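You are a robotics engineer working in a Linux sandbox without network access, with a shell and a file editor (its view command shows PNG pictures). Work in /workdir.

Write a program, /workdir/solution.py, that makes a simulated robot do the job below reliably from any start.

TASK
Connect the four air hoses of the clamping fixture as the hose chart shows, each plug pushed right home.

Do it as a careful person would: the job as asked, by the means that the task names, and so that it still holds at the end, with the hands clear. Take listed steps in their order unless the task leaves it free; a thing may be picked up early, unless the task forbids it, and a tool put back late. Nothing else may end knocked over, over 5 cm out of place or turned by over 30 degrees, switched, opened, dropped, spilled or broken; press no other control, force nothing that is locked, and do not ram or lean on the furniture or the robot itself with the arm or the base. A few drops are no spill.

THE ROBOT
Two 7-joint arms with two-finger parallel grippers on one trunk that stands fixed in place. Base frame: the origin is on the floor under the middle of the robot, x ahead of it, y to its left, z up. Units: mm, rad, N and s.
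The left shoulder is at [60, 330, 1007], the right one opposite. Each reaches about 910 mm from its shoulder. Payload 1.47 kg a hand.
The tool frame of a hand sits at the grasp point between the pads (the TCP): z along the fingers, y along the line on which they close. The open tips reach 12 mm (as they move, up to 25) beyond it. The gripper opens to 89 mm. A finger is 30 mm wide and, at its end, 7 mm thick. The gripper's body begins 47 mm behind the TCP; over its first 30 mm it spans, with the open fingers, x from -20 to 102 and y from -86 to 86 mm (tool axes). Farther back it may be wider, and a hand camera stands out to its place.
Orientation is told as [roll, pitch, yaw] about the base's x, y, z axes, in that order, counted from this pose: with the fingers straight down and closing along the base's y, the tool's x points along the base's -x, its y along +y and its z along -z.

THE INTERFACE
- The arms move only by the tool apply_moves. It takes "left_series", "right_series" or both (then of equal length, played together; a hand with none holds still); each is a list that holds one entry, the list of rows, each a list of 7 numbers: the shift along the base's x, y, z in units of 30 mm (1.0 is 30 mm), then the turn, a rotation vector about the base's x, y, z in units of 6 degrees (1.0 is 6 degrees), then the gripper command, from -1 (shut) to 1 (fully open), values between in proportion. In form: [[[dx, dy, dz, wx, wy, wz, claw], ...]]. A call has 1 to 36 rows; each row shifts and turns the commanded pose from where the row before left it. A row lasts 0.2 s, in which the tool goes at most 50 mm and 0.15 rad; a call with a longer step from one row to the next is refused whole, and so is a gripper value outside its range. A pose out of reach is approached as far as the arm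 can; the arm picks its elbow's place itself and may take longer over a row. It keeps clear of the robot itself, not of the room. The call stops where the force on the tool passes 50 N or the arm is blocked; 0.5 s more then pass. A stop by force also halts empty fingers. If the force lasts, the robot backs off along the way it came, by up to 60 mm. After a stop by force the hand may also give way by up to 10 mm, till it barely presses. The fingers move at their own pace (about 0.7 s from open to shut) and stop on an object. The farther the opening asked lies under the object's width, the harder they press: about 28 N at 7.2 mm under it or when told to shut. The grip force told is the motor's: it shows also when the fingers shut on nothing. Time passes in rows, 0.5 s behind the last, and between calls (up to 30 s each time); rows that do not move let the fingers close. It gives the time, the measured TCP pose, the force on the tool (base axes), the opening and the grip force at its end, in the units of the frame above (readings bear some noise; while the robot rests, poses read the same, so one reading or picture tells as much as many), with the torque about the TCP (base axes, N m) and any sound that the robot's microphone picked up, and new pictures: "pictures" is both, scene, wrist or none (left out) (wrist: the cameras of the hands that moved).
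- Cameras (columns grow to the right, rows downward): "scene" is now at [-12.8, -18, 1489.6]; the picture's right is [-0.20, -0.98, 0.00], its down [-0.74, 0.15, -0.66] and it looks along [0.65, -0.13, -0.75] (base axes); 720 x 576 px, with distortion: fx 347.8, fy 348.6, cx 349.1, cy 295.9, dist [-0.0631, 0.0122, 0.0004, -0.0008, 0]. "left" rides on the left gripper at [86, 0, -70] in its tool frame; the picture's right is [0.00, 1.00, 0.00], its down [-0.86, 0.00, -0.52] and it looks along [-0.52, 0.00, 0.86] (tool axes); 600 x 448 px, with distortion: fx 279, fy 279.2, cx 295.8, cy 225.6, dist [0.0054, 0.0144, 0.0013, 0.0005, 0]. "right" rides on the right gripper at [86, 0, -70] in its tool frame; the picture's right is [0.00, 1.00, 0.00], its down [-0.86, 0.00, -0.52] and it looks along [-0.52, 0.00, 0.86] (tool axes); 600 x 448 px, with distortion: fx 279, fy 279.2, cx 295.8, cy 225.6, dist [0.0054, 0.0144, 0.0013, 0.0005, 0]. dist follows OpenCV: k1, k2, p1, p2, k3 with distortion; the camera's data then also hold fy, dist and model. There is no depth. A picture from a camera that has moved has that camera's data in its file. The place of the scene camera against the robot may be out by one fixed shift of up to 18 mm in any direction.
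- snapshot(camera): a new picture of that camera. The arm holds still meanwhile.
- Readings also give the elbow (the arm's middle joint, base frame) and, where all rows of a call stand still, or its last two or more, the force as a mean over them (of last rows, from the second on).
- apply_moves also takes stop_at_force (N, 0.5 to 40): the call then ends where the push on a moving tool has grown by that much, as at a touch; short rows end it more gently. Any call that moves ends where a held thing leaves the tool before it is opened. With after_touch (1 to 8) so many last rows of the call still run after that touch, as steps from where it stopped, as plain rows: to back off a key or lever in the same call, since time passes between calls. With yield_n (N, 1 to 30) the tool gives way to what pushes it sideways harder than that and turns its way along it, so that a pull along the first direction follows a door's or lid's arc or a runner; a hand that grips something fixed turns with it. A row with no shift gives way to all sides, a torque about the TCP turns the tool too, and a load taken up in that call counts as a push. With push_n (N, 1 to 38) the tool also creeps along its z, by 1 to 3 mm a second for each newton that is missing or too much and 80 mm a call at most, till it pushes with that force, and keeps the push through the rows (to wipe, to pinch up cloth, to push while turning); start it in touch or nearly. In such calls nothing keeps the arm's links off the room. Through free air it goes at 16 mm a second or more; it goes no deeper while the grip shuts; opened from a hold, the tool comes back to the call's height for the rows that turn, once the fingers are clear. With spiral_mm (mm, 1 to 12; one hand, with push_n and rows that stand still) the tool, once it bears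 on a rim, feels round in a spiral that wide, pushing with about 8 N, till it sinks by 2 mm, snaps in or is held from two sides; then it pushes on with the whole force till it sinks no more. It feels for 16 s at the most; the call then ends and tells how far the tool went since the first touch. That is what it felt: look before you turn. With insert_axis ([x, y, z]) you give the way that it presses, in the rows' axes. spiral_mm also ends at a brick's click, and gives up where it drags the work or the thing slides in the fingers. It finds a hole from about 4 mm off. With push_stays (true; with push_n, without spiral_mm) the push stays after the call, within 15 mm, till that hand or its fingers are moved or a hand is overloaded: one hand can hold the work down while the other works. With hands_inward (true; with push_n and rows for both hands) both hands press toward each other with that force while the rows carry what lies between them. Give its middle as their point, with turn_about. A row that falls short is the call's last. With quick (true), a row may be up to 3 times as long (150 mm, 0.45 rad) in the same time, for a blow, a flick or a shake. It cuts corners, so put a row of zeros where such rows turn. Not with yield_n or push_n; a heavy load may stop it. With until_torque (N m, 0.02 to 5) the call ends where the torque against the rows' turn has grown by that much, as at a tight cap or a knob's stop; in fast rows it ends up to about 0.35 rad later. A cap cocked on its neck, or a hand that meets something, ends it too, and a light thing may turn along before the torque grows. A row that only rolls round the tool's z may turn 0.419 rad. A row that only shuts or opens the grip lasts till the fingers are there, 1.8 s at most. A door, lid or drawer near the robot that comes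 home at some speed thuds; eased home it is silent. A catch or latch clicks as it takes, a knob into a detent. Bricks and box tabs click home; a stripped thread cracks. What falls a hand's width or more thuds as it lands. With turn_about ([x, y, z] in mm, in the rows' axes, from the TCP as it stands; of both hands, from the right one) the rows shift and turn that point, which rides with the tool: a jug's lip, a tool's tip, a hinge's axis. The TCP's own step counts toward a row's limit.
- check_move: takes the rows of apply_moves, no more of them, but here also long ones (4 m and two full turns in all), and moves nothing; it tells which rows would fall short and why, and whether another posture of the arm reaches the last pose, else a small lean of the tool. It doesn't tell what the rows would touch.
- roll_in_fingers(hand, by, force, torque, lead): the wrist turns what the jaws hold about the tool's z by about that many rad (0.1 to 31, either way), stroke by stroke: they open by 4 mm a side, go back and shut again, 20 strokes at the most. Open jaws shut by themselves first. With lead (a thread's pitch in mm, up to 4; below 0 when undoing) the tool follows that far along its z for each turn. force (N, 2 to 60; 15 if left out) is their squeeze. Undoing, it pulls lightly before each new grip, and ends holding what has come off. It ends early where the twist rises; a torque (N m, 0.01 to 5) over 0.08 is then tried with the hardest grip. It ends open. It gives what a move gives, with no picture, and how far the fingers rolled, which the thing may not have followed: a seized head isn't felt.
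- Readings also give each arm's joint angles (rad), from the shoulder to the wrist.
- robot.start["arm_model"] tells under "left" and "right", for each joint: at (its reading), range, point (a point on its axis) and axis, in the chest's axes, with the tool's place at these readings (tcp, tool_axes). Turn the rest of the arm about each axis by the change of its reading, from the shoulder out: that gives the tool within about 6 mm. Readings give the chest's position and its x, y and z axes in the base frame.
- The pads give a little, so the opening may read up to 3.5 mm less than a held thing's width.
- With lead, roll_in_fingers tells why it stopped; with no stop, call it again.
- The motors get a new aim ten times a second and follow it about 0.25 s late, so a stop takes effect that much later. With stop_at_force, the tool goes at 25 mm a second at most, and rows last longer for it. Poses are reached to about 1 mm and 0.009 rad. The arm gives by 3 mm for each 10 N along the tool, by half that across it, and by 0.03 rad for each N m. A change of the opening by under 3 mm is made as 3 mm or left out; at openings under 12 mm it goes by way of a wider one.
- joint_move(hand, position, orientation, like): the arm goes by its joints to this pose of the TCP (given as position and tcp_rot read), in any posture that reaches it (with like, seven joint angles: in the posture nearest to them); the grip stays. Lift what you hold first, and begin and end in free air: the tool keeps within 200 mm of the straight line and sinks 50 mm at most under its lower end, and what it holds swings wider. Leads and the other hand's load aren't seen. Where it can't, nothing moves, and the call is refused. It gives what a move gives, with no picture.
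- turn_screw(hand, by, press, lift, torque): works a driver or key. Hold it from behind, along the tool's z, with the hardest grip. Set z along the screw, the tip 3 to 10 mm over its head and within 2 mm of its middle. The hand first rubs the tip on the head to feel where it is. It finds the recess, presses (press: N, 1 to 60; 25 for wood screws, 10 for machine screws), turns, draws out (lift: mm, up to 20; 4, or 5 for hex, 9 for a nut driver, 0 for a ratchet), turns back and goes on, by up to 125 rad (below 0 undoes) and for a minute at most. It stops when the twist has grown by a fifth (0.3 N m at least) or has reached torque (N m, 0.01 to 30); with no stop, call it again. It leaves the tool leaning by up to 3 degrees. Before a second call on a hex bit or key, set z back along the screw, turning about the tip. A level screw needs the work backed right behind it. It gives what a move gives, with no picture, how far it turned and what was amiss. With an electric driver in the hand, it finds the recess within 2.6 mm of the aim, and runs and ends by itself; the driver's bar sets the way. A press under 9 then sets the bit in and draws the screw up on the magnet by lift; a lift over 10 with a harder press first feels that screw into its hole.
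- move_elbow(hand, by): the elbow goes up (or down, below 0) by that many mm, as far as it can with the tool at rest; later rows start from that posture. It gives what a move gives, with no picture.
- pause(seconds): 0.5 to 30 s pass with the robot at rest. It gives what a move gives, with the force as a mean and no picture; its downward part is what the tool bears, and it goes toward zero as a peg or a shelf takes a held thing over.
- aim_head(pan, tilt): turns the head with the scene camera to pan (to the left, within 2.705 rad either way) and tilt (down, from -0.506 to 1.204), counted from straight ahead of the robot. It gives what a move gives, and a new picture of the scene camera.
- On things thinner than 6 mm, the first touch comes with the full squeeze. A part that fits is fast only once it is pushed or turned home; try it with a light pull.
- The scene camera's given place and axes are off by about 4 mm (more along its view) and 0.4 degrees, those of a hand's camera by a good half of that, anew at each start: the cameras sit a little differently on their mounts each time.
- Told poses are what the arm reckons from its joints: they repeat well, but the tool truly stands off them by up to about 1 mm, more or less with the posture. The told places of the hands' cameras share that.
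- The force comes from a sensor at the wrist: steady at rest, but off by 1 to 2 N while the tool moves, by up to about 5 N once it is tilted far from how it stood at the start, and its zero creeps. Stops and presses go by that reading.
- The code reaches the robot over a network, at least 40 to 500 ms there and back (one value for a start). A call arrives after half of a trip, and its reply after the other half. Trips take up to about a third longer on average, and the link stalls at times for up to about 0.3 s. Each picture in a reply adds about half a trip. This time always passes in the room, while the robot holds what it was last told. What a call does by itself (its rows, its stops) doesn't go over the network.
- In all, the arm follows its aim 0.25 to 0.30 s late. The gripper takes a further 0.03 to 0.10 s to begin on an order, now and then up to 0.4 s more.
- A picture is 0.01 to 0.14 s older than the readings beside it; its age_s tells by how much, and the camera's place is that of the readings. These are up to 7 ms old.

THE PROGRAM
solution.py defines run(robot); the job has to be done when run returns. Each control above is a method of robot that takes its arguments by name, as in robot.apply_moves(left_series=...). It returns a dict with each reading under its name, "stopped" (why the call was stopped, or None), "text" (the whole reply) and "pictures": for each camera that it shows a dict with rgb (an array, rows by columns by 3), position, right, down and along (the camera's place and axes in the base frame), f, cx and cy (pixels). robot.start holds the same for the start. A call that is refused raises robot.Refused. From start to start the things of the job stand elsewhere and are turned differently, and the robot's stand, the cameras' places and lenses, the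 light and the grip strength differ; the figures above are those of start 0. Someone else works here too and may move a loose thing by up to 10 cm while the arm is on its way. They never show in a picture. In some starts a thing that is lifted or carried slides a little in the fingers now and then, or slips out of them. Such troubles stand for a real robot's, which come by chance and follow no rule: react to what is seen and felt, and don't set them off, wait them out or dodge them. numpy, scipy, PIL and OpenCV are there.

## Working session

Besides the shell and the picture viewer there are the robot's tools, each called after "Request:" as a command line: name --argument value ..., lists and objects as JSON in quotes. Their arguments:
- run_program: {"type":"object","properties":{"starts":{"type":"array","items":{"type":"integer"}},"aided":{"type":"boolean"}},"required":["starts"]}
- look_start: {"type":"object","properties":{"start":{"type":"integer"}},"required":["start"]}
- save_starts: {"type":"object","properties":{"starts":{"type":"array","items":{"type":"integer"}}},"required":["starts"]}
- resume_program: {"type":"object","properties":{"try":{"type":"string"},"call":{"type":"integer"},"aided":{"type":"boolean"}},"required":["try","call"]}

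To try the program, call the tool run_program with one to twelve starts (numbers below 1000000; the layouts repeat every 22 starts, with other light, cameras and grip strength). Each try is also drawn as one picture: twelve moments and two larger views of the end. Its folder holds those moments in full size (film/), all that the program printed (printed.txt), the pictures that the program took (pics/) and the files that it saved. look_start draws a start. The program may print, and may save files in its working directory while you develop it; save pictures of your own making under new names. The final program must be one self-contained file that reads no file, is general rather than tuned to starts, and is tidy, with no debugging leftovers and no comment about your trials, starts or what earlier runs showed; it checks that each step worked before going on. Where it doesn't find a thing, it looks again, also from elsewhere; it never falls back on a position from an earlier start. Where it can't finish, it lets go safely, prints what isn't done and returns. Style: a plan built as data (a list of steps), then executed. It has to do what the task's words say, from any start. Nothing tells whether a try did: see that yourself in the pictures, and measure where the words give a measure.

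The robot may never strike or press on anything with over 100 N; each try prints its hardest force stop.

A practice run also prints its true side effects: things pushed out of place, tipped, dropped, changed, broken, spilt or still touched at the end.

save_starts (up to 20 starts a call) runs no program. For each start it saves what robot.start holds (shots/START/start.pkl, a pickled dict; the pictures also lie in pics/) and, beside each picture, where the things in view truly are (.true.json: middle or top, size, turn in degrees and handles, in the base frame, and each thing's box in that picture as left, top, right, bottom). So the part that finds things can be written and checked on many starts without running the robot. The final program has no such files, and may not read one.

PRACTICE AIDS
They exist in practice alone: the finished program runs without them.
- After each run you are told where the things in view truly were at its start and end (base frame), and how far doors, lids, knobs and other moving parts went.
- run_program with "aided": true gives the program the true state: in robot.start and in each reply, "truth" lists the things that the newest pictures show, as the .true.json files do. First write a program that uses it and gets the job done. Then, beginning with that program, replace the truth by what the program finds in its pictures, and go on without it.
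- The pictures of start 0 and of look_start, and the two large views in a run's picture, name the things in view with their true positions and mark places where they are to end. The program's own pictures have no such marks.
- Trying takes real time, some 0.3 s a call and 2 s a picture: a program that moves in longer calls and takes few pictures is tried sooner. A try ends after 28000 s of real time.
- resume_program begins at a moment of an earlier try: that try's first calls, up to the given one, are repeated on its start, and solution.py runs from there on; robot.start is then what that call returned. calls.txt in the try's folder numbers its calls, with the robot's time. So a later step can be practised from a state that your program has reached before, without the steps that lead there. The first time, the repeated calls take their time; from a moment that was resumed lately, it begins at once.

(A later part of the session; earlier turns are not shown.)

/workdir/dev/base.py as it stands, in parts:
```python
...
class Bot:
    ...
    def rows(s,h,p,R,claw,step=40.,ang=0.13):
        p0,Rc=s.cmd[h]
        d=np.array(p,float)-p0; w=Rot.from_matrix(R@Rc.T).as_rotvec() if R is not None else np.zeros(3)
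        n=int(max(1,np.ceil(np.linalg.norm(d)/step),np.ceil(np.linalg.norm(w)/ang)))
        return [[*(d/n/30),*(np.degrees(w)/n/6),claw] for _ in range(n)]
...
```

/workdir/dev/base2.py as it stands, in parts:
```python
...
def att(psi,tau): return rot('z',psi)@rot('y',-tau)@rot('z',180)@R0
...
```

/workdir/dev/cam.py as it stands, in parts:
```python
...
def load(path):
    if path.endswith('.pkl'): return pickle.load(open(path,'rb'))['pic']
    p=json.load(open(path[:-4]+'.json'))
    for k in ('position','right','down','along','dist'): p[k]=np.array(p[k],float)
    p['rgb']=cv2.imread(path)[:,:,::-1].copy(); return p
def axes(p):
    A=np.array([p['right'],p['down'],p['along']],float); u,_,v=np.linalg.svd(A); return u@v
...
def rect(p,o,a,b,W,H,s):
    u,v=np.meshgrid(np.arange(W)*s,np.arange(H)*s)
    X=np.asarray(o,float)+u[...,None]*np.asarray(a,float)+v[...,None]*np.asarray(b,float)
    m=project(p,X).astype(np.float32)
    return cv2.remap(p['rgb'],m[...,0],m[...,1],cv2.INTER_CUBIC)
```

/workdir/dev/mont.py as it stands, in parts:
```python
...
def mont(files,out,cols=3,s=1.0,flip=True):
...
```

```bash
cd /workdir; cat dev/cam.py dev/mont.py dev/base2.py dev/exp.py; cat solution.py | tail -60
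```

```text
import numpy as np, cv2, json, pickle
def load(path):
    if path.endswith('.pkl'): return pickle.load(open(path,'rb'))['pic']
    p=json.load(open(path[:-4]+'.json'))
    for k in ('position','right','down','along','dist'): p[k]=np.array(p[k],float)
    p['rgb']=cv2.imread(path)[:,:,::-1].copy(); return p
def axes(p):
    A=np.array([p['right'],p['down'],p['along']],float); u,_,v=np.linalg.svd(A); return u@v
def project(p,X):
    X=np.asarray(X,float); c=(X-p['position'])@axes(p).T
    z=np.maximum(c[...,2],1e-3); x=c[...,0]/z; y=c[...,1]/z
    k1,k2,p1,p2,k3=p['dist']; r=np.minimum(x*x+y*y,4); g=1+k1*r+k2*r*r+k3*r**3
    return np.stack([p['f']*(x*g+2*p1*x*y+p2*(r+2*x*x))+p['cx'],p['fy']*(y*g+p1*(r+2*y*y)+2*p2*x*y)+p['cy']],-1)
def rays(p,uv):
    K=np.array([[p['f'],0,p['cx']],[0,p['fy'],p['cy']],[0,0,1]])
    n=cv2.undistortPoints(np.asarray(uv,float).reshape(-1,1,2),K,p['dist']).reshape(-1,2)
    d=np.c_[n,np.ones(len(n))]@axes(p); return d/np.linalg.norm(d,axis=1,keepdims=True)
def tri(obs):
    A=np.zeros((3,3));b=np.zeros(3)
    for p,uv in obs:
        d=rays(p,[uv])[0];M=np.eye(3)-np.outer(d,d);A+=M;b+=M@p['position']
    X=np.linalg.solve(A,b); return X,[np.round(project(p,X)-uv,1).tolist() for p,uv in obs]
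def rect(p,o,a,b,W,H,s):
    u,v=np.meshgrid(np.arange(W)*s,np.arange(H)*s)
    X=np.asarray(o,float)+u[...,None]*np.asarray(a,float)+v[...,None]*np.asarray(b,float)
    m=project(p,X).astype(np.float32)
    return cv2.remap(p['rgb'],m[...,0],m[...,1],cv2.INTER_CUBIC)
import sys,cv2,numpy as np
def mont(files,out,cols=3,s=1.0,flip=True):
    ims=[]
    for f in files:
        im=cv2.imread(f) if isinstance(f,str) else f
        if flip and im.shape[1]==600: im=np.ascontiguousarray(im[::-1,::-1])
        if s!=1: im=cv2.resize(im,None,fx=s,fy=s,interpolation=cv2.INTER_AREA if s<1 else cv2.INTER_CUBIC)
        if isinstance(f,str): cv2.putText(im,f.split('/')[-1][:-4],(4,14),0,0.5,(0,255,0),1)
        ims.append(im)
    H=max(i.shape[0] for i in ims);W=max(i.shape[1] for i in ims)
    rows=(len(ims)+cols-1)//cols
    M=np.zeros((rows*H,cols*W,3),np.uint8)
    for k,i in enumerate(ims): M[k//cols*H:k//cols*H+i.shape[0],k%cols*W:k%cols*W+i.shape[1]]=i
    cv2.imwrite(out,M)
if __name__=='__main__':
    mont(sys.argv[4:],sys.argv[1],int(sys.argv[2]),float(sys.argv[3]))
import numpy as np, cv2, pickle
from scipy.spatial.transform import Rotation as Rot
R0=np.diag([-1.,1.,-1.])
def rot(axis,deg): return Rot.from_euler(axis,deg,degrees=True).as_matrix()
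def att(psi,tau): return rot('z',psi)@rot('y',-tau)@rot('z',180)@R0
class Bot:
    def __init__(s,robot):
        s.r=robot; s.last=robot.start; s.claw={'left':1.,'right':1.}; s.n=0
        s.cmd={h:np.r_[s.last[h+'_position'],-180 if h=='left' else 180,0.] for h in s.claw}
    def go(s,step=40,ang=7,**T):
        T={h:np.array(t,float) for h,t in T.items()}
        n=int(max(1,*[max(np.ceil(np.linalg.norm((t-s.cmd[h])[:3])/step),np.ceil(np.linalg.norm((t-s.cmd[h])[3:])/ang)) for h,t in T.items()]))
        rows={}
        for h,t in T.items():
            P=np.linspace(s.cmd[h],t,n+1)
            rows[h]=[[*map(float,(b-a)[:3]/30),*map(float,Rot.from_matrix(att(*b[3:])@att(*a[3:]).T).as_rotvec(degrees=True)/6),s.claw[h]] for a,b in zip(P,P[1:])]
            s.cmd[h]=t
        for i in range(0,n,36):
            s.last=s.r.apply_moves(**{h+'_series':[r[i:i+36]] for h,r in rows.items()})
        for h,t in T.items():
            e=np.linalg.norm(np.array(s.last[h+'_position'])-t[:3])
            if e>3 or s.last['stopped'] or s.last[h+'_elbow'][2]<1100: print(h,t,'err',e,s.last['stopped'],s.last[h+'_elbow'],s.last[h+'_joint angles'])
    def snap(s,c,tag):
        rep=s.r.snapshot(camera=c); pic=rep['pictures'][c]
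        pickle.dump({'pic':pic,'last':{k:v for k,v in s.last.items() if k not in('pictures','arm_model')},'truth':rep.get('truth')},open('%s_%s.pkl'%(tag,c),'wb'))

def press(b,h,q,T,limit,xmax):
    lean=np.zeros(3)
    for k in range(30):
        lean=lean+2*(lean/lean[0] if lean[0]>3 else np.array([1.,0,0]))
        q=(np.array(b.last['left_position']) if k else q)+lean
        r=b.go(h,q,grasp(0,T),step=1.5,hold=2,quiet=True); F=np.array(r.get('left_mean force',r['left_contact_force']))
        d=(np.array([688,45.3,787.2])-r['left_position'])/1000
        Mc=np.array(r['left_moment'])-np.cross(d,F); fz=Mc[1]/d[0]; print('      Mc',Mc.round(2))
        lean=q-r['left_position']+[0,0.5*F[1],0.4*fz]
        if 'heard' in r or -F[0]>limit or r['left_position'][0]>xmax or r['stopped']: break
    near(b,q,h)
    return q
def run(robot):
    b=Bot(robot); h='left'; T=12; b.claw[h]=-0.45
    q=np.array(robot.start['left_position'])+[-28,0,-11]
    b.go(h,q,grasp(0,T),quiet=True,step=8); near(b,q,h)
    b.grip(h,-0.86); near(b,q,h)
    q=press(b,h,q+[2,0,0],T,44,640)
import numpy as np, cv2, pickle
from scipy.spatial.transform import Rotation as Rot
R0=np.diag([-1.,1.,-1.])
def rot(axis,deg): return Rot.from_euler(axis,deg,degrees=True).as_matrix()
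def att(psi,tau): return rot('z',psi)@rot('y',-tau)@rot('z',180)@R0
class Bot:
    def __init__(s,robot):
        s.r=robot; s.last=robot.start; s.claw={'left':1.,'right':1.}; s.n=0
        s.cmd={h:np.r_[s.last[h+'_position'],-180 if h=='left' else 180,0.] for h in s.claw}
    def go(s,step=40,ang=7,**T):
        T={h:np.array(t,float) for h,t in T.items()}
        n=int(max(1,*[max(np.ceil(np.linalg.norm((t-s.cmd[h])[:3])/step),np.ceil(np.linalg.norm((t-s.cmd[h])[3:])/ang)) for h,t in T.items()]))
        rows={}
        for h,t in T.items():
            P=np.linspace(s.cmd[h],t,n+1)
            rows[h]=[[*map(float,(b-a)[:3]/30),*map(float,Rot.from_matrix(att(*b[3:])@att(*a[3:]).T).as_rotvec(degrees=True)/6),s.claw[h]] for a,b in zip(P,P[1:])]
            s.cmd[h]=t
        for i in range(0,n,36):
            s.last=s.r.apply_moves(**{h+'_series':[r[i:i+36]] for h,r in rows.items()})
        for h,t in T.items():
            e=np.linalg.norm(np.array(s.last[h+'_position'])-t[:3])
            if e>3 or s.last['stopped'] or s.last[h+'_elbow'][2]<1100: print(h,t,'err',e,s.last['stopped'],s.last[h+'_elbow'],s.last[h+'_joint angles'])
    def snap(s,c,tag):
        rep=s.r.snapshot(camera=c); pic=rep['pictures'][c]
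        pickle.dump({'pic':pic,'last':{k:v for k,v in s.last.items() if k not in('pictures','arm_model')},'truth':rep.get('truth')},open('%s_%s.pkl'%(tag,c),'wb'))
def run(robot):
    b=Bot(robot)
    b.go(left=[430,170,1000,-180,-20],right=[430,-170,1000,180,-20])
    b.snap('left','survey');b.snap('right','survey')
    b.go(left=[430,330,1050,-170,0],right=[430,-330,1050,170,0]) if 0 else None
    b.go(left=[450,230,1050,-180,0],right=[450,-230,1050,180,0])
    b.go(left=[480,230,1070,0,20],right=[480,-230,1070,0,20])
    b.snap('left','over');b.snap('right','over')
    b.go(left=[400,480,1000,0,20],right=[400,-480,1000,0,20])
    b.snap('scene','park')
```

```bash
cd /workdir; cat > tmp/m.py <<'E'
import sys; sys.path.insert(0,'dev')
from cam import *; from mont import mont
ims=[]
for s in (0,12,17):
    for t in ('survey_left','survey_right','over_left','over_right'):
        p=load(f'runs/019_start{s}/{t}.pkl'); im=p['rgb'][:,:,::-1].copy()
        ims.append(im)
mont(ims,'tmp/a.png',4,0.75,flip=False)
E
python3 tmp/m.py; ls shots/0 shots/0/pics; cat shots/0/pics/*scene*.true.json | head -80
```

```text
shots/0:
pics
start.pkl

shots/0/pics:
000_left.json
000_left.png
000_left.true.json
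000_right.json
000_right.png
000_right.true.json
000_scene.json
000_scene.png
000_scene.true.json
{"time_s": 0.0, "things": [{"name": "blue air hose", "centre": [601.0, -53.0, 743.0], "corners": [[595.0, 147.0, 748.0], [606.0, -253.0, 748.0], [606.0, -253.0, 748.0], [595.0, 147.0, 748.0]], "top_z": 748.0, "box": [244, 294, 386, 320]}, {"name": "blue hose plug", "centre": [595.0, 167.0, 748.0], "size": [16.0, 16.0, 44.0], "yaw": -178.0, "tilt": 90, "foot_top_z": [740.0, 756.0], "box": [227, 318, 244, 325]}, {"name": "blue hose plug", "centre": [607.0, -273.0, 748.0], "size": [16.0, 16.0, 44.0], "yaw": 1.0, "tilt": 90, "foot_top_z": [740.0, 756.0], "box": [385, 290, 401, 298]}, {"name": "yellow air hose", "centre": [536.0, 71.0, 743.0], "corners": [[533.0, -129.0, 748.0], [533.0, -129.0, 748.0], [538.0, 271.0, 748.0], [538.0, 271.0, 748.0]], "top_z": 748.0, "box": [194, 321, 348, 346]}, {"name": "yellow hose plug", "centre": [538.0, 291.0, 748.0], "size": [16.0, 16.0, 44.0], "yaw": -1.0, "tilt": 90, "foot_top_z": [740.0, 756.0], "box": [177, 342, 195, 350]}, {"name": "yellow hose plug", "centre": [533.0, -149.0, 748.0], "size": [16.0, 16.0, 44.0], "yaw": 180.0, "tilt": 90, "foot_top_z": [740.0, 756.0], "box": [347, 318, 365, 324]}, {"name": "blue air hose", "centre": [492.0, -313.0, 743.0], "corners": [[489.0, -513.0, 748.0], [489.0, -513.0, 748.0], [497.0, -113.0, 748.0], [497.0, -113.0, 748.0]], "top_z": 748.0, "box": [345, 311, 489, 335]}, {"name": "blue hose plug", "centre": [497.0, -93.0, 748.0], "size": [16.0, 16.0, 44.0], "yaw": 179.0, "tilt": 90, "foot_top_z": [740.0, 756.0], "box": [328, 331, 346, 339]}, {"name": "blue hose plug", "centre": [488.0, -533.0, 748.0], "size": [16.0, 16.0, 44.0], "yaw": -1.0, "tilt": 90, "foot_top_z": [740.0, 756.0], "box": [488, 308,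 504, 315]}, {"name": "yellow air hose", "centre": [553.0, -184.0, 743.0], "corners": [[518.0, -381.0, 748.0], [518.0, -381.0, 748.0], [588.0, 13.0, 748.0], [588.0, 13.0, 748.0]], "top_z": 748.0, "box": [294, 310, 440, 318]}, {"name": "yellow hose plug", "centre": [591.0, 32.0, 748.0], "size": [16.0, 16.0, 44.0], "yaw": -10.0, "tilt": 90, "foot_top_z": [740.0, 756.0], "box": [278, 311, 294, 318]}, {"name": "yellow hose plug", "centre": [515.0, -401.0, 748.0], "size": [16.0, 16.0, 44.0], "yaw": 171.0, "tilt": 90, "foot_top_z": [740.0, 756.0], "box": [439, 309, 455, 314]}]}
```

View /workdir/tmp/a.png

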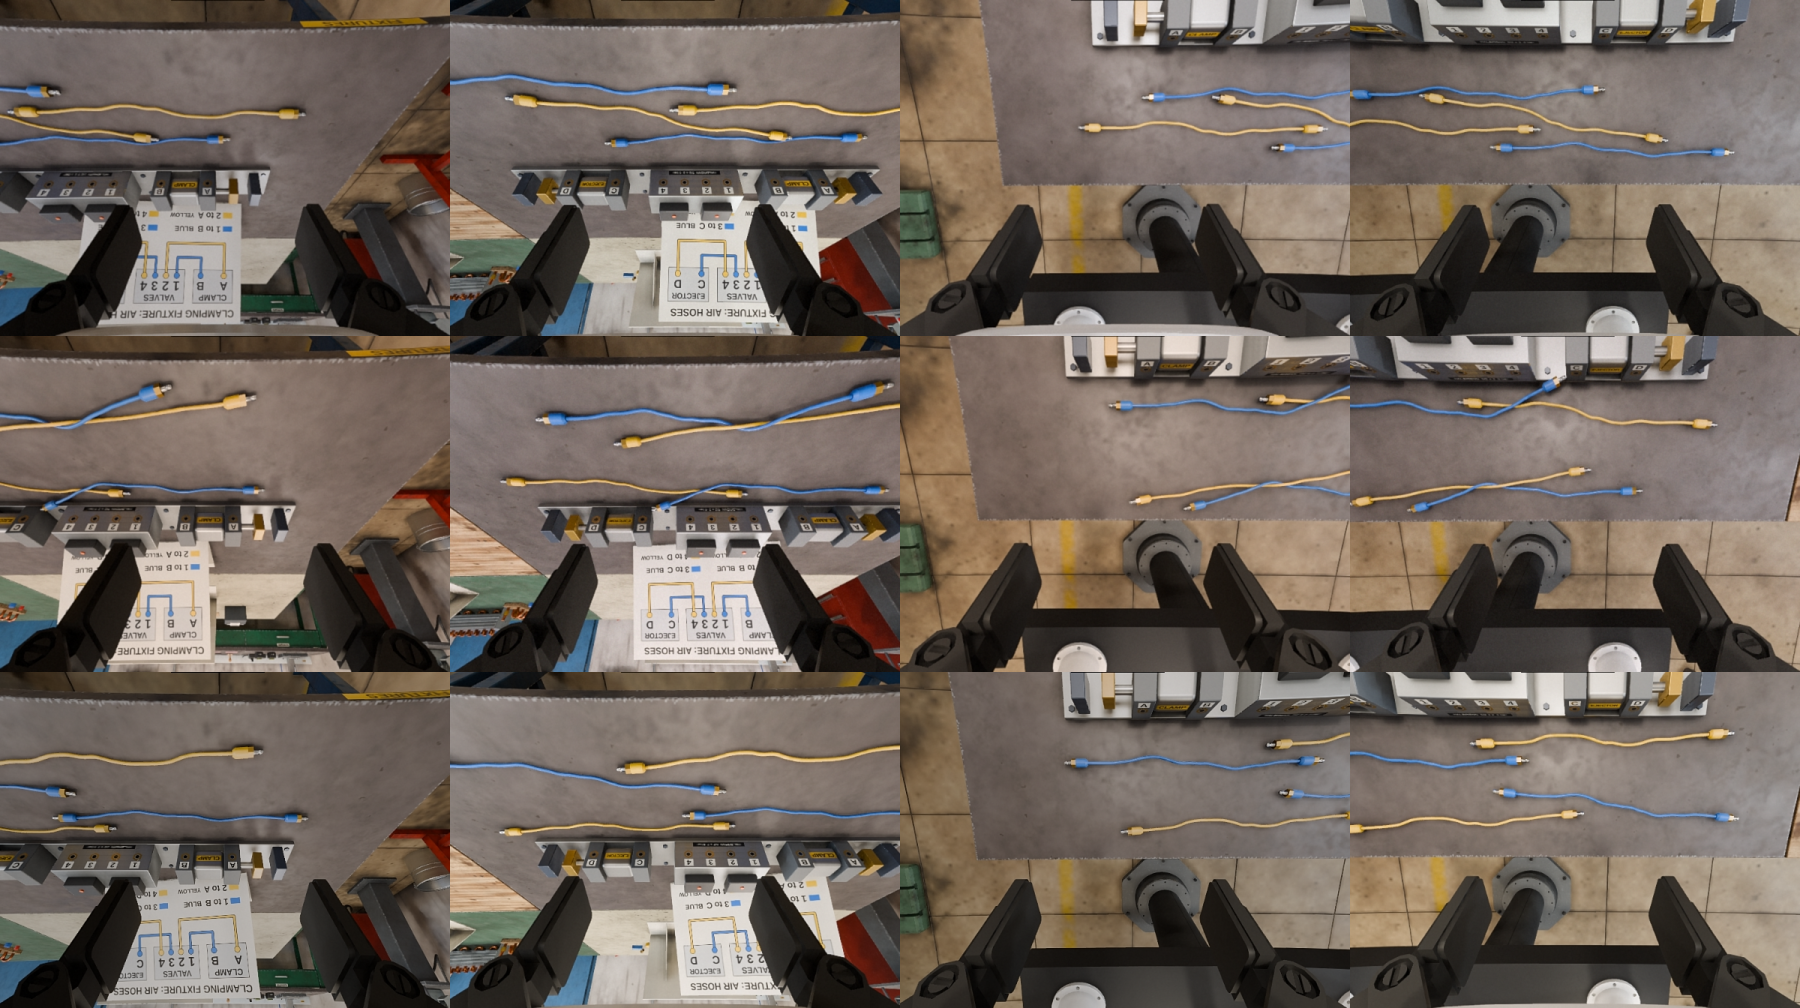

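View /workdir/start0/pics/000_scene.png

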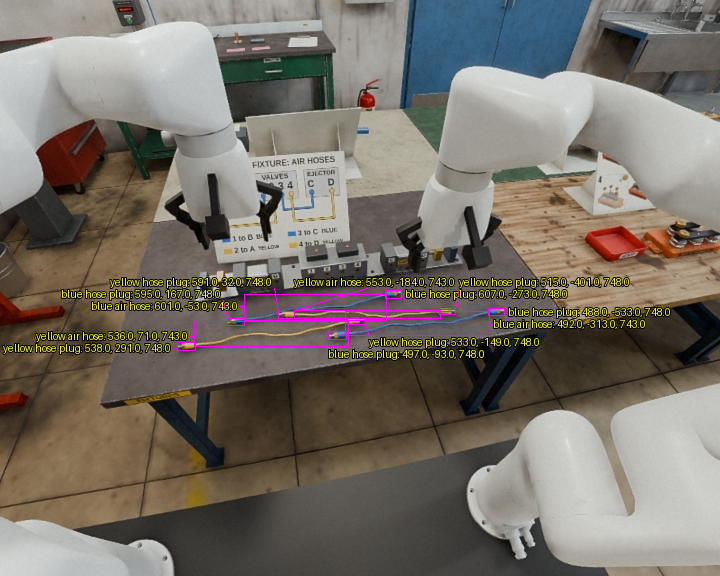

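```bash
cd /workdir; cat > tmp/m.py <<'E'
import sys; sys.path.insert(0,'dev')
from cam import *; from mont import mont
ims=[]
for t in ('survey_left','survey_right','over_left','over_right'):
    p=load(f'runs/019_start0/{t}.pkl')
    ims.append(rect(p,[683,-121+380,850],[0,-1,0],[0,0,-1],1520,240,0.5)[:,:,::-1])
mont(ims,'tmp/a.png',1,1,flip=False)
E
python3 tmp/m.py; python3 -c "
import cv2,scipy,numpy;print(cv2.__version__,scipy.__version__,numpy.__version__)"; cat dev/kin.py
```

```text
4.12.0 1.16.1 2.3.5
import numpy as np,pickle
from scipy.spatial.transform import Rotation as Rot
from scipy.optimize import least_squares
R0=np.diag([-1.,1.,-1.])
def rot(axis,deg): return Rot.from_euler(axis,deg,degrees=True).as_matrix()
M=pickle.load(open('/workdir/shots/0/start.pkl','rb'))['arm_model']
def fk(h,q,full=False):
    m=M[h];R=np.eye(3);t=np.zeros(3);pts=[];ax=[]
    for i in range(7):
        a=np.array(m['axis'][i]);p=np.array(m['point'][i])
        pts.append(R@p+t+[0,0,1007]);ax.append(R@a)
        Ri=Rot.from_rotvec(a/np.linalg.norm(a)*(q[i]-m['at'][i])).as_matrix()
        t=t+R@(p-Ri@p);R=R@Ri
    P=R@np.array(m['tcp'])+t+[0,0,1007];T=R@np.array(m['tool_axes']).T
    return (P,T,np.array(pts),np.array(ax)) if full else (P,T)
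def ik(h,p,R,q0):
    lo,hi=np.array(M[h]['range']).T;q=np.array(q0,float)
    for it in range(150):
        P,T,pts,ax=fk(h,q,True)
        e=np.r_[p-P,200*Rot.from_matrix(R@T.T).as_rotvec()]
        if np.linalg.norm(e)<.05:break
        J=np.vstack([np.cross(ax,P-pts).T,200*ax.T])
        dq=J.T@np.linalg.solve(J@J.T+100*np.eye(6),e);dq*=min(1,.2/np.abs(dq).max())
        q=np.clip(q+dq,lo+.02,hi-.02)
    return q,np.linalg.norm(e)
def grasp(head,tilt):
    # camera on the tip side, fingers leaning toward the tip
    return rot('z',head)@rot('y',-tilt)@rot('z',180)@R0
if __name__=='__main__':
    print(fk('left',[0.6,0.422,-0.009,1.777,-0.307,0.672,-2.335]))
    for tilt in (0,20,30,45):
      for x in (660,720):
        print('ins',tilt,x,[(y,round(e),round(q[3],1),round(q[5],1)) for y in (400,300,200,100,0,-100,-200) for q,e in [ik('left',np.array([x,y,800.]),grasp(0,tilt),[.5,.3,0,1.7,0,1.2,.6])]])
    for tilt in (0,20,30,45):
      for head in (90,-90):
       for x in (400,550,650):
        print('pick',tilt,head,x,[(y,round(e)) for y in (500,300,200,100,0,-100,-200) for q,e in [ik('left',np.array([x,y,760.]),grasp(head,tilt),[.5,.3,0,1.7,0,1.2,.6+np.radians(head)])]])
```

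View /workdir/tmp/a.png

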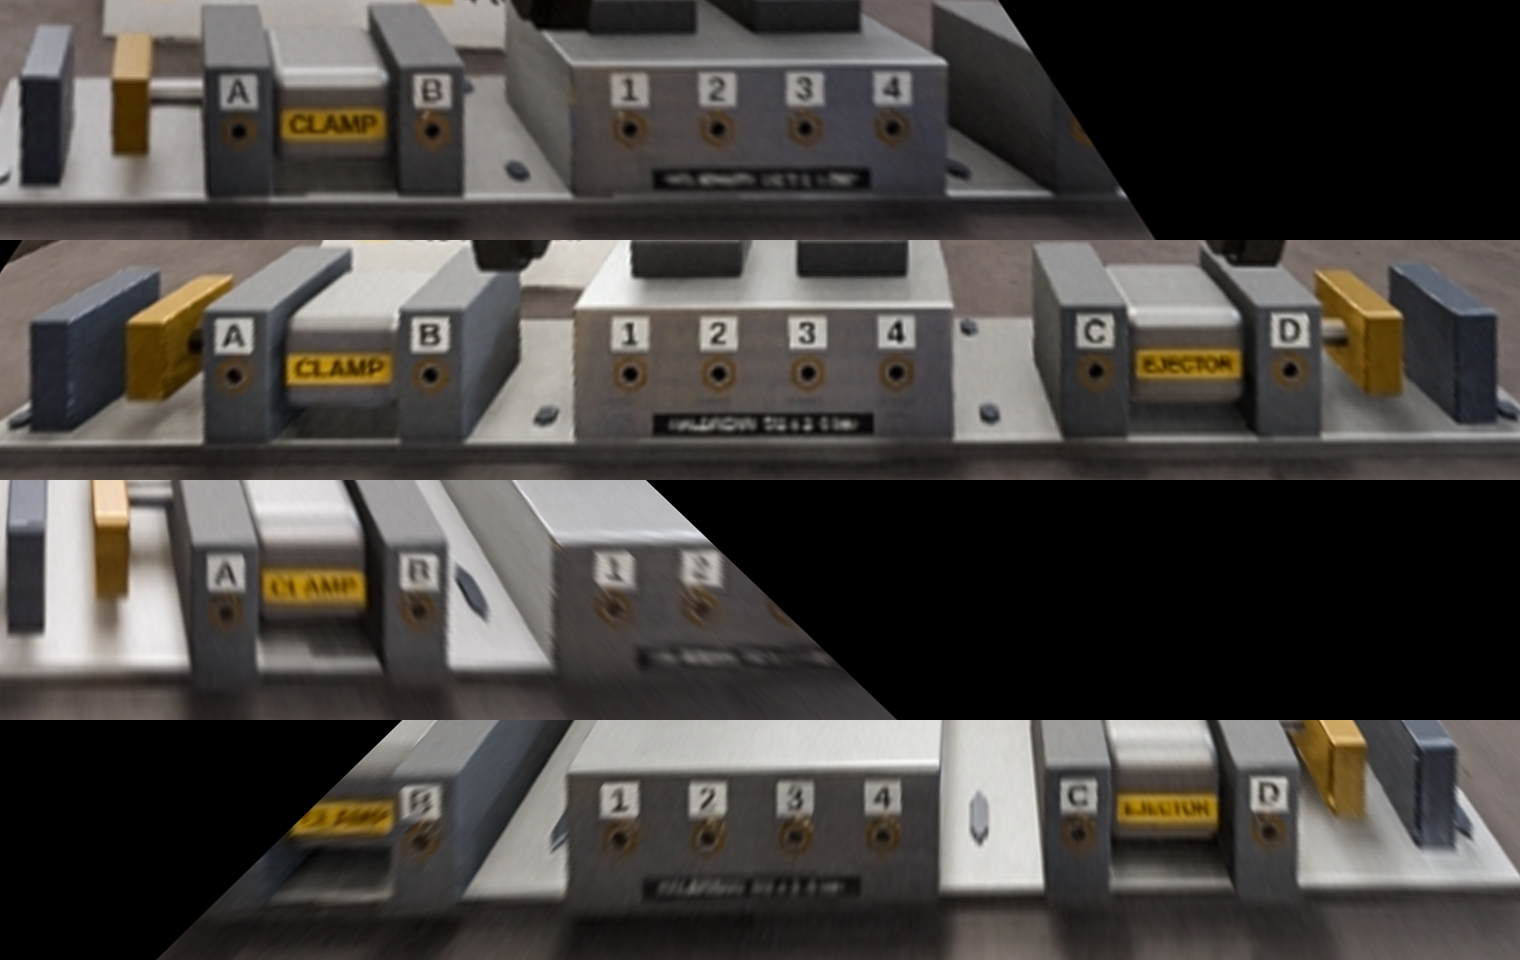

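```bash
mkdir -p /workdir/src; cd /workdir; cat > src/a_geo.py <<'E'
"""Connects the four air hoses of the clamping fixture as the hose chart shows.

Units are mm, N and degrees.  A hand's pose is (x, y, z, heading, lean, roll): the
heading is the way in which the camera side of the hand points, the lean tips the
fingers toward that side, and the roll turns the hand about the heading.
"""
from dataclasses import dataclass

import cv2
import numpy as np
from scipy import ndimage, optimize
from scipy.spatial.transform import Rotation

# The fixture, from the middle of its row of ports: places to the left, heights.
PORTS = {"A": 262.0, "B": 166.0, "1": 66.0, "2": 22.0,
         "3": -22.0, "4": -66.0, "C": -166.0, "D": -262.0}
PORT_HEIGHT = 47.2
LABEL_RISE = 20.5

UP = np.array([0.0, 0.0, 1.0])


# ------------------------------------------------------------------ geometry

def ahead(heading):
    return np.array([np.cos(np.radians(heading)), np.sin(np.radians(heading)), 0.0])


def wrap(angle):
    return (angle + 180.0) % 360.0 - 180.0


def attitude(heading, lean, roll):
    turn = Rotation.from_euler("ZXY", [heading, roll, -lean], degrees=True)
    return turn.as_matrix() @ np.diag([1.0, -1.0, -1.0])


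class Picture:
    def __init__(self, data):
        self.rgb = np.asarray(data["rgb"], np.float32)
        self.grey = self.rgb.mean(axis=2)
        self.position = np.array(data["position"], float)
        u, _, vt = np.linalg.svd(np.array([data["right"], data["down"], data["along"]], float))
        self.axes = u @ vt
        self.focal = np.array([data["f"], data.get("fy", data["f"])], float)
        self.centre = np.array([data["cx"], data["cy"]], float)
        self.distortion = np.array(data.get("dist", np.zeros(5)), float)

    def project(self, points):
        local = (points - self.position) @ self.axes.T
        x, y = np.moveaxis(local[..., :2] / np.maximum(local[..., 2:], 1e-3), -1, 0)
        k1, k2, p1, p2, k3 = self.distortion
        r = np.minimum(x * x + y * y, 4.0)
        gain = 1 + r * (k1 + r * (k2 + r * k3))
        bent = np.stack([x * gain + 2 * p1 * x * y + p2 * (r + 2 * x * x),
                         y * gain + 2 * p2 * x * y + p1 * (r + 2 * y * y)], axis=-1)
        return bent * self.focal + self.centre

    def sample(self, layer, points):
        """Values of an image layer at a 2-D grid of points; NaN outside the picture."""
        pixels = np.clip(self.project(points), -9, 9999).astype(np.float32)
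        return cv2.remap(layer, pixels[..., 0], pixels[..., 1], cv2.INTER_LINEAR,
                         borderValue=(np.nan,) * 3)


def grid(origin, row_way, rows, column_way, columns):
    return origin + rows[:, None, None] * row_way + columns[None, :, None] * column_way


def span(low, high, step):
    return np.arange(low, high + step / 2, step)


def inside(value, low, high, blur):
    """1 between low and high, 0 outside, with soft edges."""
    return np.clip(np.minimum(value - low, high - value) / blur + 0.5, 0, 1)


def likeness(seen, model):
    """Correlation of two arrays over the entries that are in view."""
    known = np.isfinite(seen)
    if known.mean() < 0.7:
        return 0.0
    a, b = seen[known] - seen[known].mean(), model[known] - model[known].mean()
    return float(a @ b / np.sqrt((a @ a) * (b @ b) + 1e-6))


def climb(score, start, steps):
    """The nearby arguments that give the highest score, and that score."""
    start = np.array(start, float)
    simplex = np.vstack([start, start + np.diag(steps)])
    best = optimize.minimize(lambda x: -score(x), start, method="Nelder-Mead",
                             options={"initial_simplex": simplex, "xatol": 0.03, "fatol": 1e-3})
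    return best.x, -best.fun

E
cat > src/b_fixture.py <<'E'

# ------------------------------------------------------------------ the fixture

@dataclass
class Fixture:
    middle: np.ndarray
    heading: float

    @property
    def inward(self):
        return ahead(self.heading)

    @property
    def left(self):
        return ahead(self.heading + 90)

    @property
    def table(self):
        return self.middle[2] - PORT_HEIGHT

    def port(self, name):
        return self.middle + PORTS[name] * self.left

    def local(self, points):
        return (points - self.middle) @ np.array([self.inward, self.left, UP]).T


def port_pattern(step):
    """Heights, side offsets and brightness of a port's hole with the label over it."""
    rise, side = span(-10, 30, step), span(-14, 14, step)
    v, u = rise[:, None] - LABEL_RISE, side[None, :]
    label = inside(u, -9, 9, 1.5) * inside(v, -8, 8, 1.5)
    letter = inside(u, -3.5, 3.5, 2) * inside(v, -5.5, 5.5, 2)
    hole = inside(np.hypot(rise[:, None], u), -9, 4, 1.5)
    return rise, side, (label - 0.6 * letter - 0.6 * hole).astype(np.float32)


def port_likeness(picture, place, heading, step=1.0):
    rise, side, pattern = port_pattern(step)
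    face = grid(place, UP, rise, ahead(heading + 90), side)
    return likeness(picture.sample(picture.grey, face), pattern)


def find_fixture(pictures):
    """Sweeps upright planes through the room for the row of eight labelled ports."""
    depths, sides, heights = span(520, 900, 4), span(-700, 700, 2), span(700, 900, 2)
    rise, side, pattern = port_pattern(2.0)
    votes = []
    for depth in depths:
        plane = grid(depth * ahead(0), UP, heights, ahead(90), sides)
        views = [np.nan_to_num(p.sample(p.grey, plane)) for p in pictures]
        matches = [cv2.matchTemplate(v, pattern, cv2.TM_CCOEFF_NORMED) for v in views]
        votes.append(sum(ndimage.maximum_filter(np.clip(m, 0, 1) ** 2, 3) for m in matches))
    votes = np.array(votes)
    best = (0.0, None)
    for heading in span(-15, 15, 1):
        offsets = np.outer(list(PORTS.values()), ahead(heading + 90)[:2]) / [4, 2]
        total = sum(np.roll(votes, (-i, -j), (0, 2)) for i, j in np.rint(offsets).astype(int))
        i, k, j = np.unravel_index(total.argmax(), total.shape)
        if total[i, k, j] > best[0]:
            best = (total[i, k, j], [depths[i], sides[j] - side[0], heights[k] - rise[0], heading])
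    return fit_fixture(pictures, best[1]) if best[1] else None


def fit_fixture(pictures, guess):
    """Refines the fixture's place; each picture may be shifted by its camera's error."""
    def row_likeness(picture, pose):
        fixture = Fixture(np.array(pose[:3]), pose[3])
        return np.array([port_likeness(picture, fixture.port(n), pose[3]) for n in PORTS])

    fits, weights = [], []
    for picture in pictures:
        pose, _ = climb(lambda x: row_likeness(picture, x).sum(), guess, [3, 3, 3, 0.7])
        matched = row_likeness(picture, pose) > 0.5
        if matched.sum() >= 4:
            fits.append(pose)
            weights.append(np.ptp(np.array(list(PORTS.values()))[matched]) ** 2)
        print("   fit", pose.round(1), row_likeness(picture, pose).round(2))  #DBG
    if not fits or max(weights) < 400 ** 2:
        return None
    pose = np.average(fits, axis=0, weights=weights)
    return Fixture(pose[:3], pose[3])

E
cat > dev/lib.py <<'E'
import glob,pickle,sys,types,numpy as np,cv2
sys.path.insert(0,'/workdir/dev')
from mont import mont
def source(): return ''.join(open(f).read() for f in sorted(glob.glob('/workdir/src/[a-y]_*.py')))
S=types.ModuleType('S'); sys.modules['S']=S
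open('/workdir/tmp/_all.py','w').write(source())
exec(compile(source(),'/workdir/tmp/_all.py','exec'),S.__dict__)
def pk(f): return pickle.load(open(f,'rb'))
def P(f): return S.Picture(pk(f)['pic'])
E
cat > tmp/t.py <<'E'
import sys,time; sys.path.insert(0,'dev')
from lib import *
for s in (0,12,17):
    t=time.time()
    f=S.find_fixture([P(f'runs/019_start{s}/survey_{h}.pkl') for h in('left','right')]); print(f,time.time()-t)
    print(S.fit_fixture([P(f'runs/019_start{s}/over_{h}.pkl') for h in('left','right')],[*f.middle,f.heading]))
import base2
print(np.abs(S.attitude(30,20,0)-base2.att(30,20)).max())
E
python3 tmp/t.py
```

```text
   fit [ 6.836e+02 -1.221e+02  7.849e+02  5.000e-01] [0.93 0.91 0.93 0.94 0.95 0.93 0.   0.  ]
   fit [ 6.811e+02 -1.229e+02  7.845e+02  4.000e-01] [0.92 0.88 0.92 0.94 0.95 0.92 0.88 0.86]
Fixture(middle=array([ 681.82038758, -122.66605444,  784.63888112]), heading=np.float64(0.4104440982629305)) 2.6043097972869873
   fit [ 6.824e+02 -1.233e+02  7.875e+02  3.000e-01] [0.39 0.25 0.47 0.55 0.   0.   0.   0.  ]
   fit [ 6.845e+02 -1.154e+02  7.867e+02  2.000e-01] [0.   0.89 0.93 0.93 0.93 0.93 0.89 0.89]
Fixture(middle=array([ 684.4916567 , -115.41021528,  786.74517778]), heading=np.float64(0.2217890164164154))
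   fit [ 6.800e+02 -7.070e+01  7.864e+02 -2.000e-01] [0.87 0.88 0.93 0.94 0.93 0.93 0.86 0.  ]
   fit [ 6.817e+02 -6.620e+01  7.854e+02  2.000e-01] [0.87 0.87 0.93 0.94 0.95 0.91 0.89 0.87]
Fixture(middle=array([681.03352853, -68.02777474, 785.81936757]), heading=np.float64(0.03653164038033194)) 1.8669872283935547
   fit [ 6.854e+02 -7.160e+01  7.932e+02 -1.000e-01] [0.92 0.89 0.93 0.92 0.91 0.   0.   0.  ]
   fit [ 6.831e+02 -7.230e+01  7.852e+02  3.000e-01] [0.   0.88 0.92 0.91 0.93 0.92 0.88 0.87]
Fixture(middle=array([683.77176189, -72.09111419, 787.63559857]), heading=np.float64(0.2080270529350473))
   fit [681.  -71.8 788.2  -0. ] [0.89 0.83 0.92 0.93 0.93 0.92 0.89 0.  ]
   fit [ 6.812e+02 -7.280e+01  7.834e+02  2.000e-01] [0.93 0.87 0.95 0.93 0.93 0.91 0.87 0.84]
Fixture(middle=array([681.09749522, -72.39870983, 785.32946232]), heading=np.float64(0.10093355014102422)) 2.000373601913452
   fit [ 6.814e+02 -6.840e+01  7.860e+02 -1.000e-01] [0.89 0.85 0.93 0.92 0.93 0.   0.   0.  ]
   fit [684.2 -68.3 784.6  -0. ] [0.   0.87 0.93 0.92 0.93 0.92 0.9  0.86]
Fixture(middle=array([683.32056236, -68.30984785, 785.03781621]), heading=np.float64(-0.0566095518050683))
2.220446049250313e-16
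```

```bash
cd /workdir; df -h . | tail -1; ls runs/019_start0 runs/019_start0/pics; cat runs/019_start0/calls.txt | cut -c1-150; cat runs/019_start0/pics/002_left.json 2>/dev/null | head -c 600; python3 - <<'E'
import pickle
d=pickle.load(open('runs/019_start0/over_left.pkl','rb'))
print({k:(v if k!='text' and k!='truth' else '...') for k,v in d['last'].items()}); print({k:v for k,v in d['pic'].items() if k!='rgb'})
E
```

```text
/dev/vda        252G  1.6G   80G   2% /
runs/019_start0:
calls.txt
film
film.png
over_left.pkl
over_right.pkl
park_scene.pkl
pics
printed.txt
solution.py
survey_left.pkl
survey_right.pkl

runs/019_start0/pics:
000_left.json
000_left.png
000_right.json
000_right.png
000_scene.json
000_scene.png
002_left.json
002_left.png
003_right.json
003_right.png
007_left.json
007_left.png
008_right.json
008_right.png
010_scene.json
010_scene.png
1 1.6 s apply_moves
2 1.7 s snapshot
3 1.8 s snapshot
4 3.0 s apply_moves
5 8.8 s apply_moves
6 8.9 s snapshot
7 9.0 s snapshot
8 11.2 s apply_moves
9 11.3 s snapshot
{"position": [324.5, 169.7, 1036.7], "right": [-0.0012, 1.0, 0.0018], "down": [0.6279, -0.0006, 0.7783], "along": [0.7783, 0.0021, -0.6279], "f": 279.0, "cx": 295.8, "cy": 225.6, "fy": 279.2, "dist": [0.0054, 0.0144, 0.0013, 0.0005, 0], "model": "radial", "age_s": 0.042}{'stopped': None, 'text': '...', 't': 8.8, 'left_position': [481.3, 229.6, 1071.0], 'left_tcp_rot': [-0.002, 0.347, 3.142], 'left_contact_force': [0.0, 0.1, -0.1], 'left_moment': [0.0, 0.01, -0.01], 'left_finger_gap': 88.8, 'left_finger_force': 0.1, 'left_joint angles': [-0.028, -0.433, 0.257, 2.26, 0.037, 0.962, 0.208], 'left_elbow': [-15.9, 314.0, 1294.0], 'right_position': [481.8, -229.7, 1071.7], 'right_tcp_rot': [0.0, 0.349, -3.138], 'right_contact_force': [0.2, 0.1, 0.5], 'right_moment':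 [0.0, 0.05, 0.01], 'right_finger_gap': 88.8, 'right_finger_force': 0.0, 'right_joint angles': [0.665, -0.442, -0.326, 2.251, -0.302, 0.997, 0.468], 'right_elbow': [7.0, -393.1, 1293.0], "left joints allow a turn about the tool's z of": [4.014, -3.665], "right joints allow a turn about the tool's z of": [2.793, -4.014], 'chest position': [-0.1, 0.2, 1007.0], 'chest axes': [[1.0, 0.0, 0.0], [0.0, 1.0, -0.0001], [0.0, 0.0001, 1.0]], 'head pan, tilt': [-0.199, 0.848], 'truth': '...'}
{'position': array([ 537.5,  229.2, 1166.7]), 'right': array([ 4.0e-04, -1.0e+00, -1.2e-03]), 'down': array([-9.809e-01, -6.000e-04,  1.944e-01]), 'along': array([-0.1944,  0.0011, -0.9809]), 'f': 279.0, 'cx': 295.8, 'cy': 225.6, 'fy': 279.2, 'dist': array([0.0054, 0.0144, 0.0013, 0.0005, 0.    ]), 'model': 'radial', 'age_s': 0.052}
```

```bash
cd /workdir; cat > src/h_hand.py <<'E'

# ------------------------------------------------------------------ the hands

class Setback(Exception):
    """A step did not work out; it may be tried again."""


class Hand:
    def __init__(self, robot, name):
        self.robot, self.name = robot, name
        self.side = 1 if name == "left" else -1
        self.claw = 1.0
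        self.heading = -180.0 * self.side
        self.sounds = []
        self.take(robot.start)

    def take(self, reply):
        """Keeps the readings of a reply."""
        def reading(key):
            return np.array(reply[f"{self.name}_{key}"], float)

        turn = Rotation.from_euler("xyz", reading("tcp_rot")) * Rotation.from_euler("z", np.pi)
        heading, roll, pitch = turn.as_euler("ZXY", degrees=True)
        self.heading += wrap(heading - self.heading)
        self.pose = np.r_[reading("position"), self.heading, -pitch, roll]
        self.force = np.array(reply.get(f"{self.name}_mean force", reading("contact_force")), float)
        self.moment = reading("moment")
        self.gap = float(reading("finger_gap"))
        self.stopped = reply.get("stopped")
        self.sounds.append(str(reply.get("heard", "")))

    @property
    def position(self):
        return self.pose[:3]

    def rows(self, poses, stride, turn):
        """Rows that lead from the present pose through the given ones."""
        rows, here = [], self.pose
        for goal in np.array(poses, float):
            change = goal - here
            count = max(np.linalg.norm(change[:3]) / stride, np.linalg.norm(change[3:]) / turn, 1)
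            way = np.linspace(here, goal, int(np.ceil(count)) + 1)
            for a, b in zip(way, way[1:]):
                twist = Rotation.from_matrix(attitude(*b[3:]) @ attitude(*a[3:]).T)
                rows.append(self.row(b[:3] - a[:3], twist.as_rotvec(degrees=True)))
            here = goal
        return rows

    def row(self, shift=(0, 0, 0), twist=(0, 0, 0)):
        return [*(float(s) / 30 for s in shift), *(float(t) / 6 for t in twist), self.claw]

    def play(self, rows, **options):
        """Plays rows; tells whether they ran to their end."""
        for first in range(0, len(rows), 36):
            series = {f"{self.name}_series": [rows[first:first + 36]]}
            self.take(self.robot.apply_moves(**series, **options))
            if self.stopped:
                return False
        return True

    def move(self, *poses, stride=35.0, turn=7.0, **options):
        return self.play(self.rows(poses, stride, turn), **options)

    def set_gap(self, gap):
        self.claw = float(np.clip(gap / 44.4 - 1, -1, 1))
        self.play([self.row()] * 4)

    def look(self):
        return Picture(self.robot.snapshot(camera=self.name)["pictures"][self.name])

E
cat > dev/wrap.py <<'E'


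# ---- development logging only
import pickle as _pk, traceback as _tb
class _Proxy:
    def __init__(s, r):
        s._r=r; s.start=r.start; s.Refused=r.Refused; s.log=[]; s.truth=r.start.get('truth')
    def __getattr__(s, name):
        f=getattr(s._r,name)
        def call(**kw):
            rep=f(**kw)
            if rep.get('truth'): s.truth=rep['truth']
            s.log.append((name,kw,{k:v for k,v in rep.items() if k not in('pictures','text')}))
            return rep
        return call
_run=run
def run(robot):
    global ROBOT
    ROBOT=p=_Proxy(robot)
    try: _run(p)
    except Exception: print(_tb.format_exc())
    finally: _pk.dump(p.log,open('log.pkl','wb'))
E
cat > dev/build.sh <<'E'
#!/bin/bash
# usage: build.sh [experiment.py]
cd /workdir
cat src/[a-y]_*.py ${1:-src/z_run.py} dev/wrap.py > solution.py
python3 -m py_compile solution.py
E
chmod +x dev/build.sh
cat > dev/e1.py <<'E'
def run(robot):
    L,R=Hand(robot,'left'),Hand(robot,'right')
    L.move([500,150,1000,-180,-45,0]); print(L.pose.round(1),L.stopped)
    R.move([500,-150,1000,180,-45,0]); print(R.pose.round(1),R.stopped)
    f=find_fixture([L.look(),R.look()]); print(f)
    R.move([430,-300,1050,180,0,0],[430,-300,1050,0,0,0],[500,-200,1000,-90,-45,0]);print(R.pose.round(1),R.stopped)
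    L.move([430,200,1050,-180,0,0],[500,120,950,90,0,0]); print(L.pose.round(1),L.stopped)
    for g in (88,40,26,16):
        L.set_gap(g); R.look(); print(L.gap)
    L.move([500,120,950,0,20,0]);R.look()
E
dev/build.sh dev/e1.py
```

```text
(no output)
```

Request:
run_program --starts '[0]' --aided true

```text
start 0: the program ran to its end; ended at 40 s after 19 calls; force stops 0; side effects: none; picture: runs/020_start0/film.png
truly, at the start (base frame, mm): blue air hose middle [601.0, -53.0, 743.0]; blue hose plug middle [595.0, 167.0, 748.0], turned -178.0 degrees; blue hose plug middle [607.0, -273.0, 748.0], turned 1.0 degrees; yellow air hose middle [536.0, 71.0, 743.0]; yellow hose plug middle [538.0, 291.0, 748.0], turned -1.0 degrees; yellow hose plug middle [533.0, -149.0, 748.0], turned 180.0 degrees; blue air hose middle [492.0, -313.0, 743.0]; blue hose plug middle [497.0, -93.0, 748.0], turned 179.0 degrees; blue hose plug middle [488.0, -533.0, 748.0], turned -1.0 degrees; yellow air hose middle [553.0, -184.0, 743.0]; yellow hose plug middle [591.0, 32.0, 748.0], turned -10.0 degrees; yellow hose plug middle [515.0, -401.0, 748.0], turned 171.0 degrees
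truly, at the end (base frame, mm): blue air hose middle [601.0, -53.0, 743.0]; blue hose plug middle [595.0, 167.0, 748.0], turned -178.0 degrees; blue hose plug middle [607.0, -273.0, 748.0], turned 1.0 degrees; yellow air hose middle [536.0, 71.0, 743.0]; yellow hose plug middle [538.0, 291.0, 748.0], turned -1.0 degrees; yellow hose plug middle [533.0, -149.0, 748.0], turned 180.0 degrees; blue air hose middle [492.0, -313.0, 743.0]; blue hose plug middle [497.0, -93.0, 748.0], turned 179.0 degrees; blue hose plug middle [488.0, -533.0, 748.0], turned -1.0 degrees; yellow air hose middle [553.0, -184.0, 743.0]; yellow hose plug middle [591.0, 32.0, 748.0], turned -10.0 degrees; yellow hose plug middle [515.0, -401.0, 748.0], turned 171.0 degrees; hose chart middle [926.0, 11.0, 873.0], turned -94.0 degrees
[ 500.3  149.4 1000.5 -180.3  -45.2   -0. ] None
[ 4.9920e+02 -1.5020e+02  1.0003e+03  1.7990e+02 -4.5000e+01 -2.0000e-01] None
   fit [ 6.842e+02 -1.230e+02  7.860e+02  4.000e-01] [0.94 0.9  0.92 0.94 0.94 0.9  0.   0.  ]
   fit [ 6.813e+02 -1.233e+02  7.842e+02  3.000e-01] [0.92 0.85 0.92 0.93 0.94 0.93 0.87 0.81]
Fixture(middle=array([ 682.09300284, -123.21680548,  784.6907755 ]), heading=np.float64(0.31388429190557665))
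[ 5.010e+02 -2.003e+02  9.999e+02  2.701e+02 -4.490e+01  2.000e-01] None
[ 5.007e+02  1.183e+02  9.491e+02 -2.699e+02  1.000e-01 -1.000e-01] None
88.8
40.4
26.4
16.4
```

```bash
cd /workdir; python3 - <<'E'
import re
s=open('src/h_hand.py').read()
s=s.replace("        self.heading = -180.0 * self.side\n","")
s=s.replace("""        self.heading += wrap(heading - self.heading)
        self.pose = np.r_[reading("position"), self.heading, -pitch, roll]
""","""        wrist = self.side * np.degrees(reading("joint angles")[6])
        self.pose = np.r_[reading("position"), wrist + wrap(heading - wrist), -pitch, roll]
""")
open('src/h_hand.py','w').write(s)
E
ls runs/020_start0/pics/*.png; cd runs/020_start0/pics; python3 ../../../dev/mont.py ../../../tmp/a.png 3 1 $(ls *.png | tail -7 | head -6)
```

```text
runs/020_start0/pics/000_left.png
runs/020_start0/pics/000_right.png
runs/020_start0/pics/000_scene.png
runs/020_start0/pics/003_left.png
runs/020_start0/pics/004_right.png
runs/020_start0/pics/012_right.png
runs/020_start0/pics/015_right.png
runs/020_start0/pics/017_right.png
runs/020_start0/pics/019_right.png
runs/020_start0/pics/023_right.png
```

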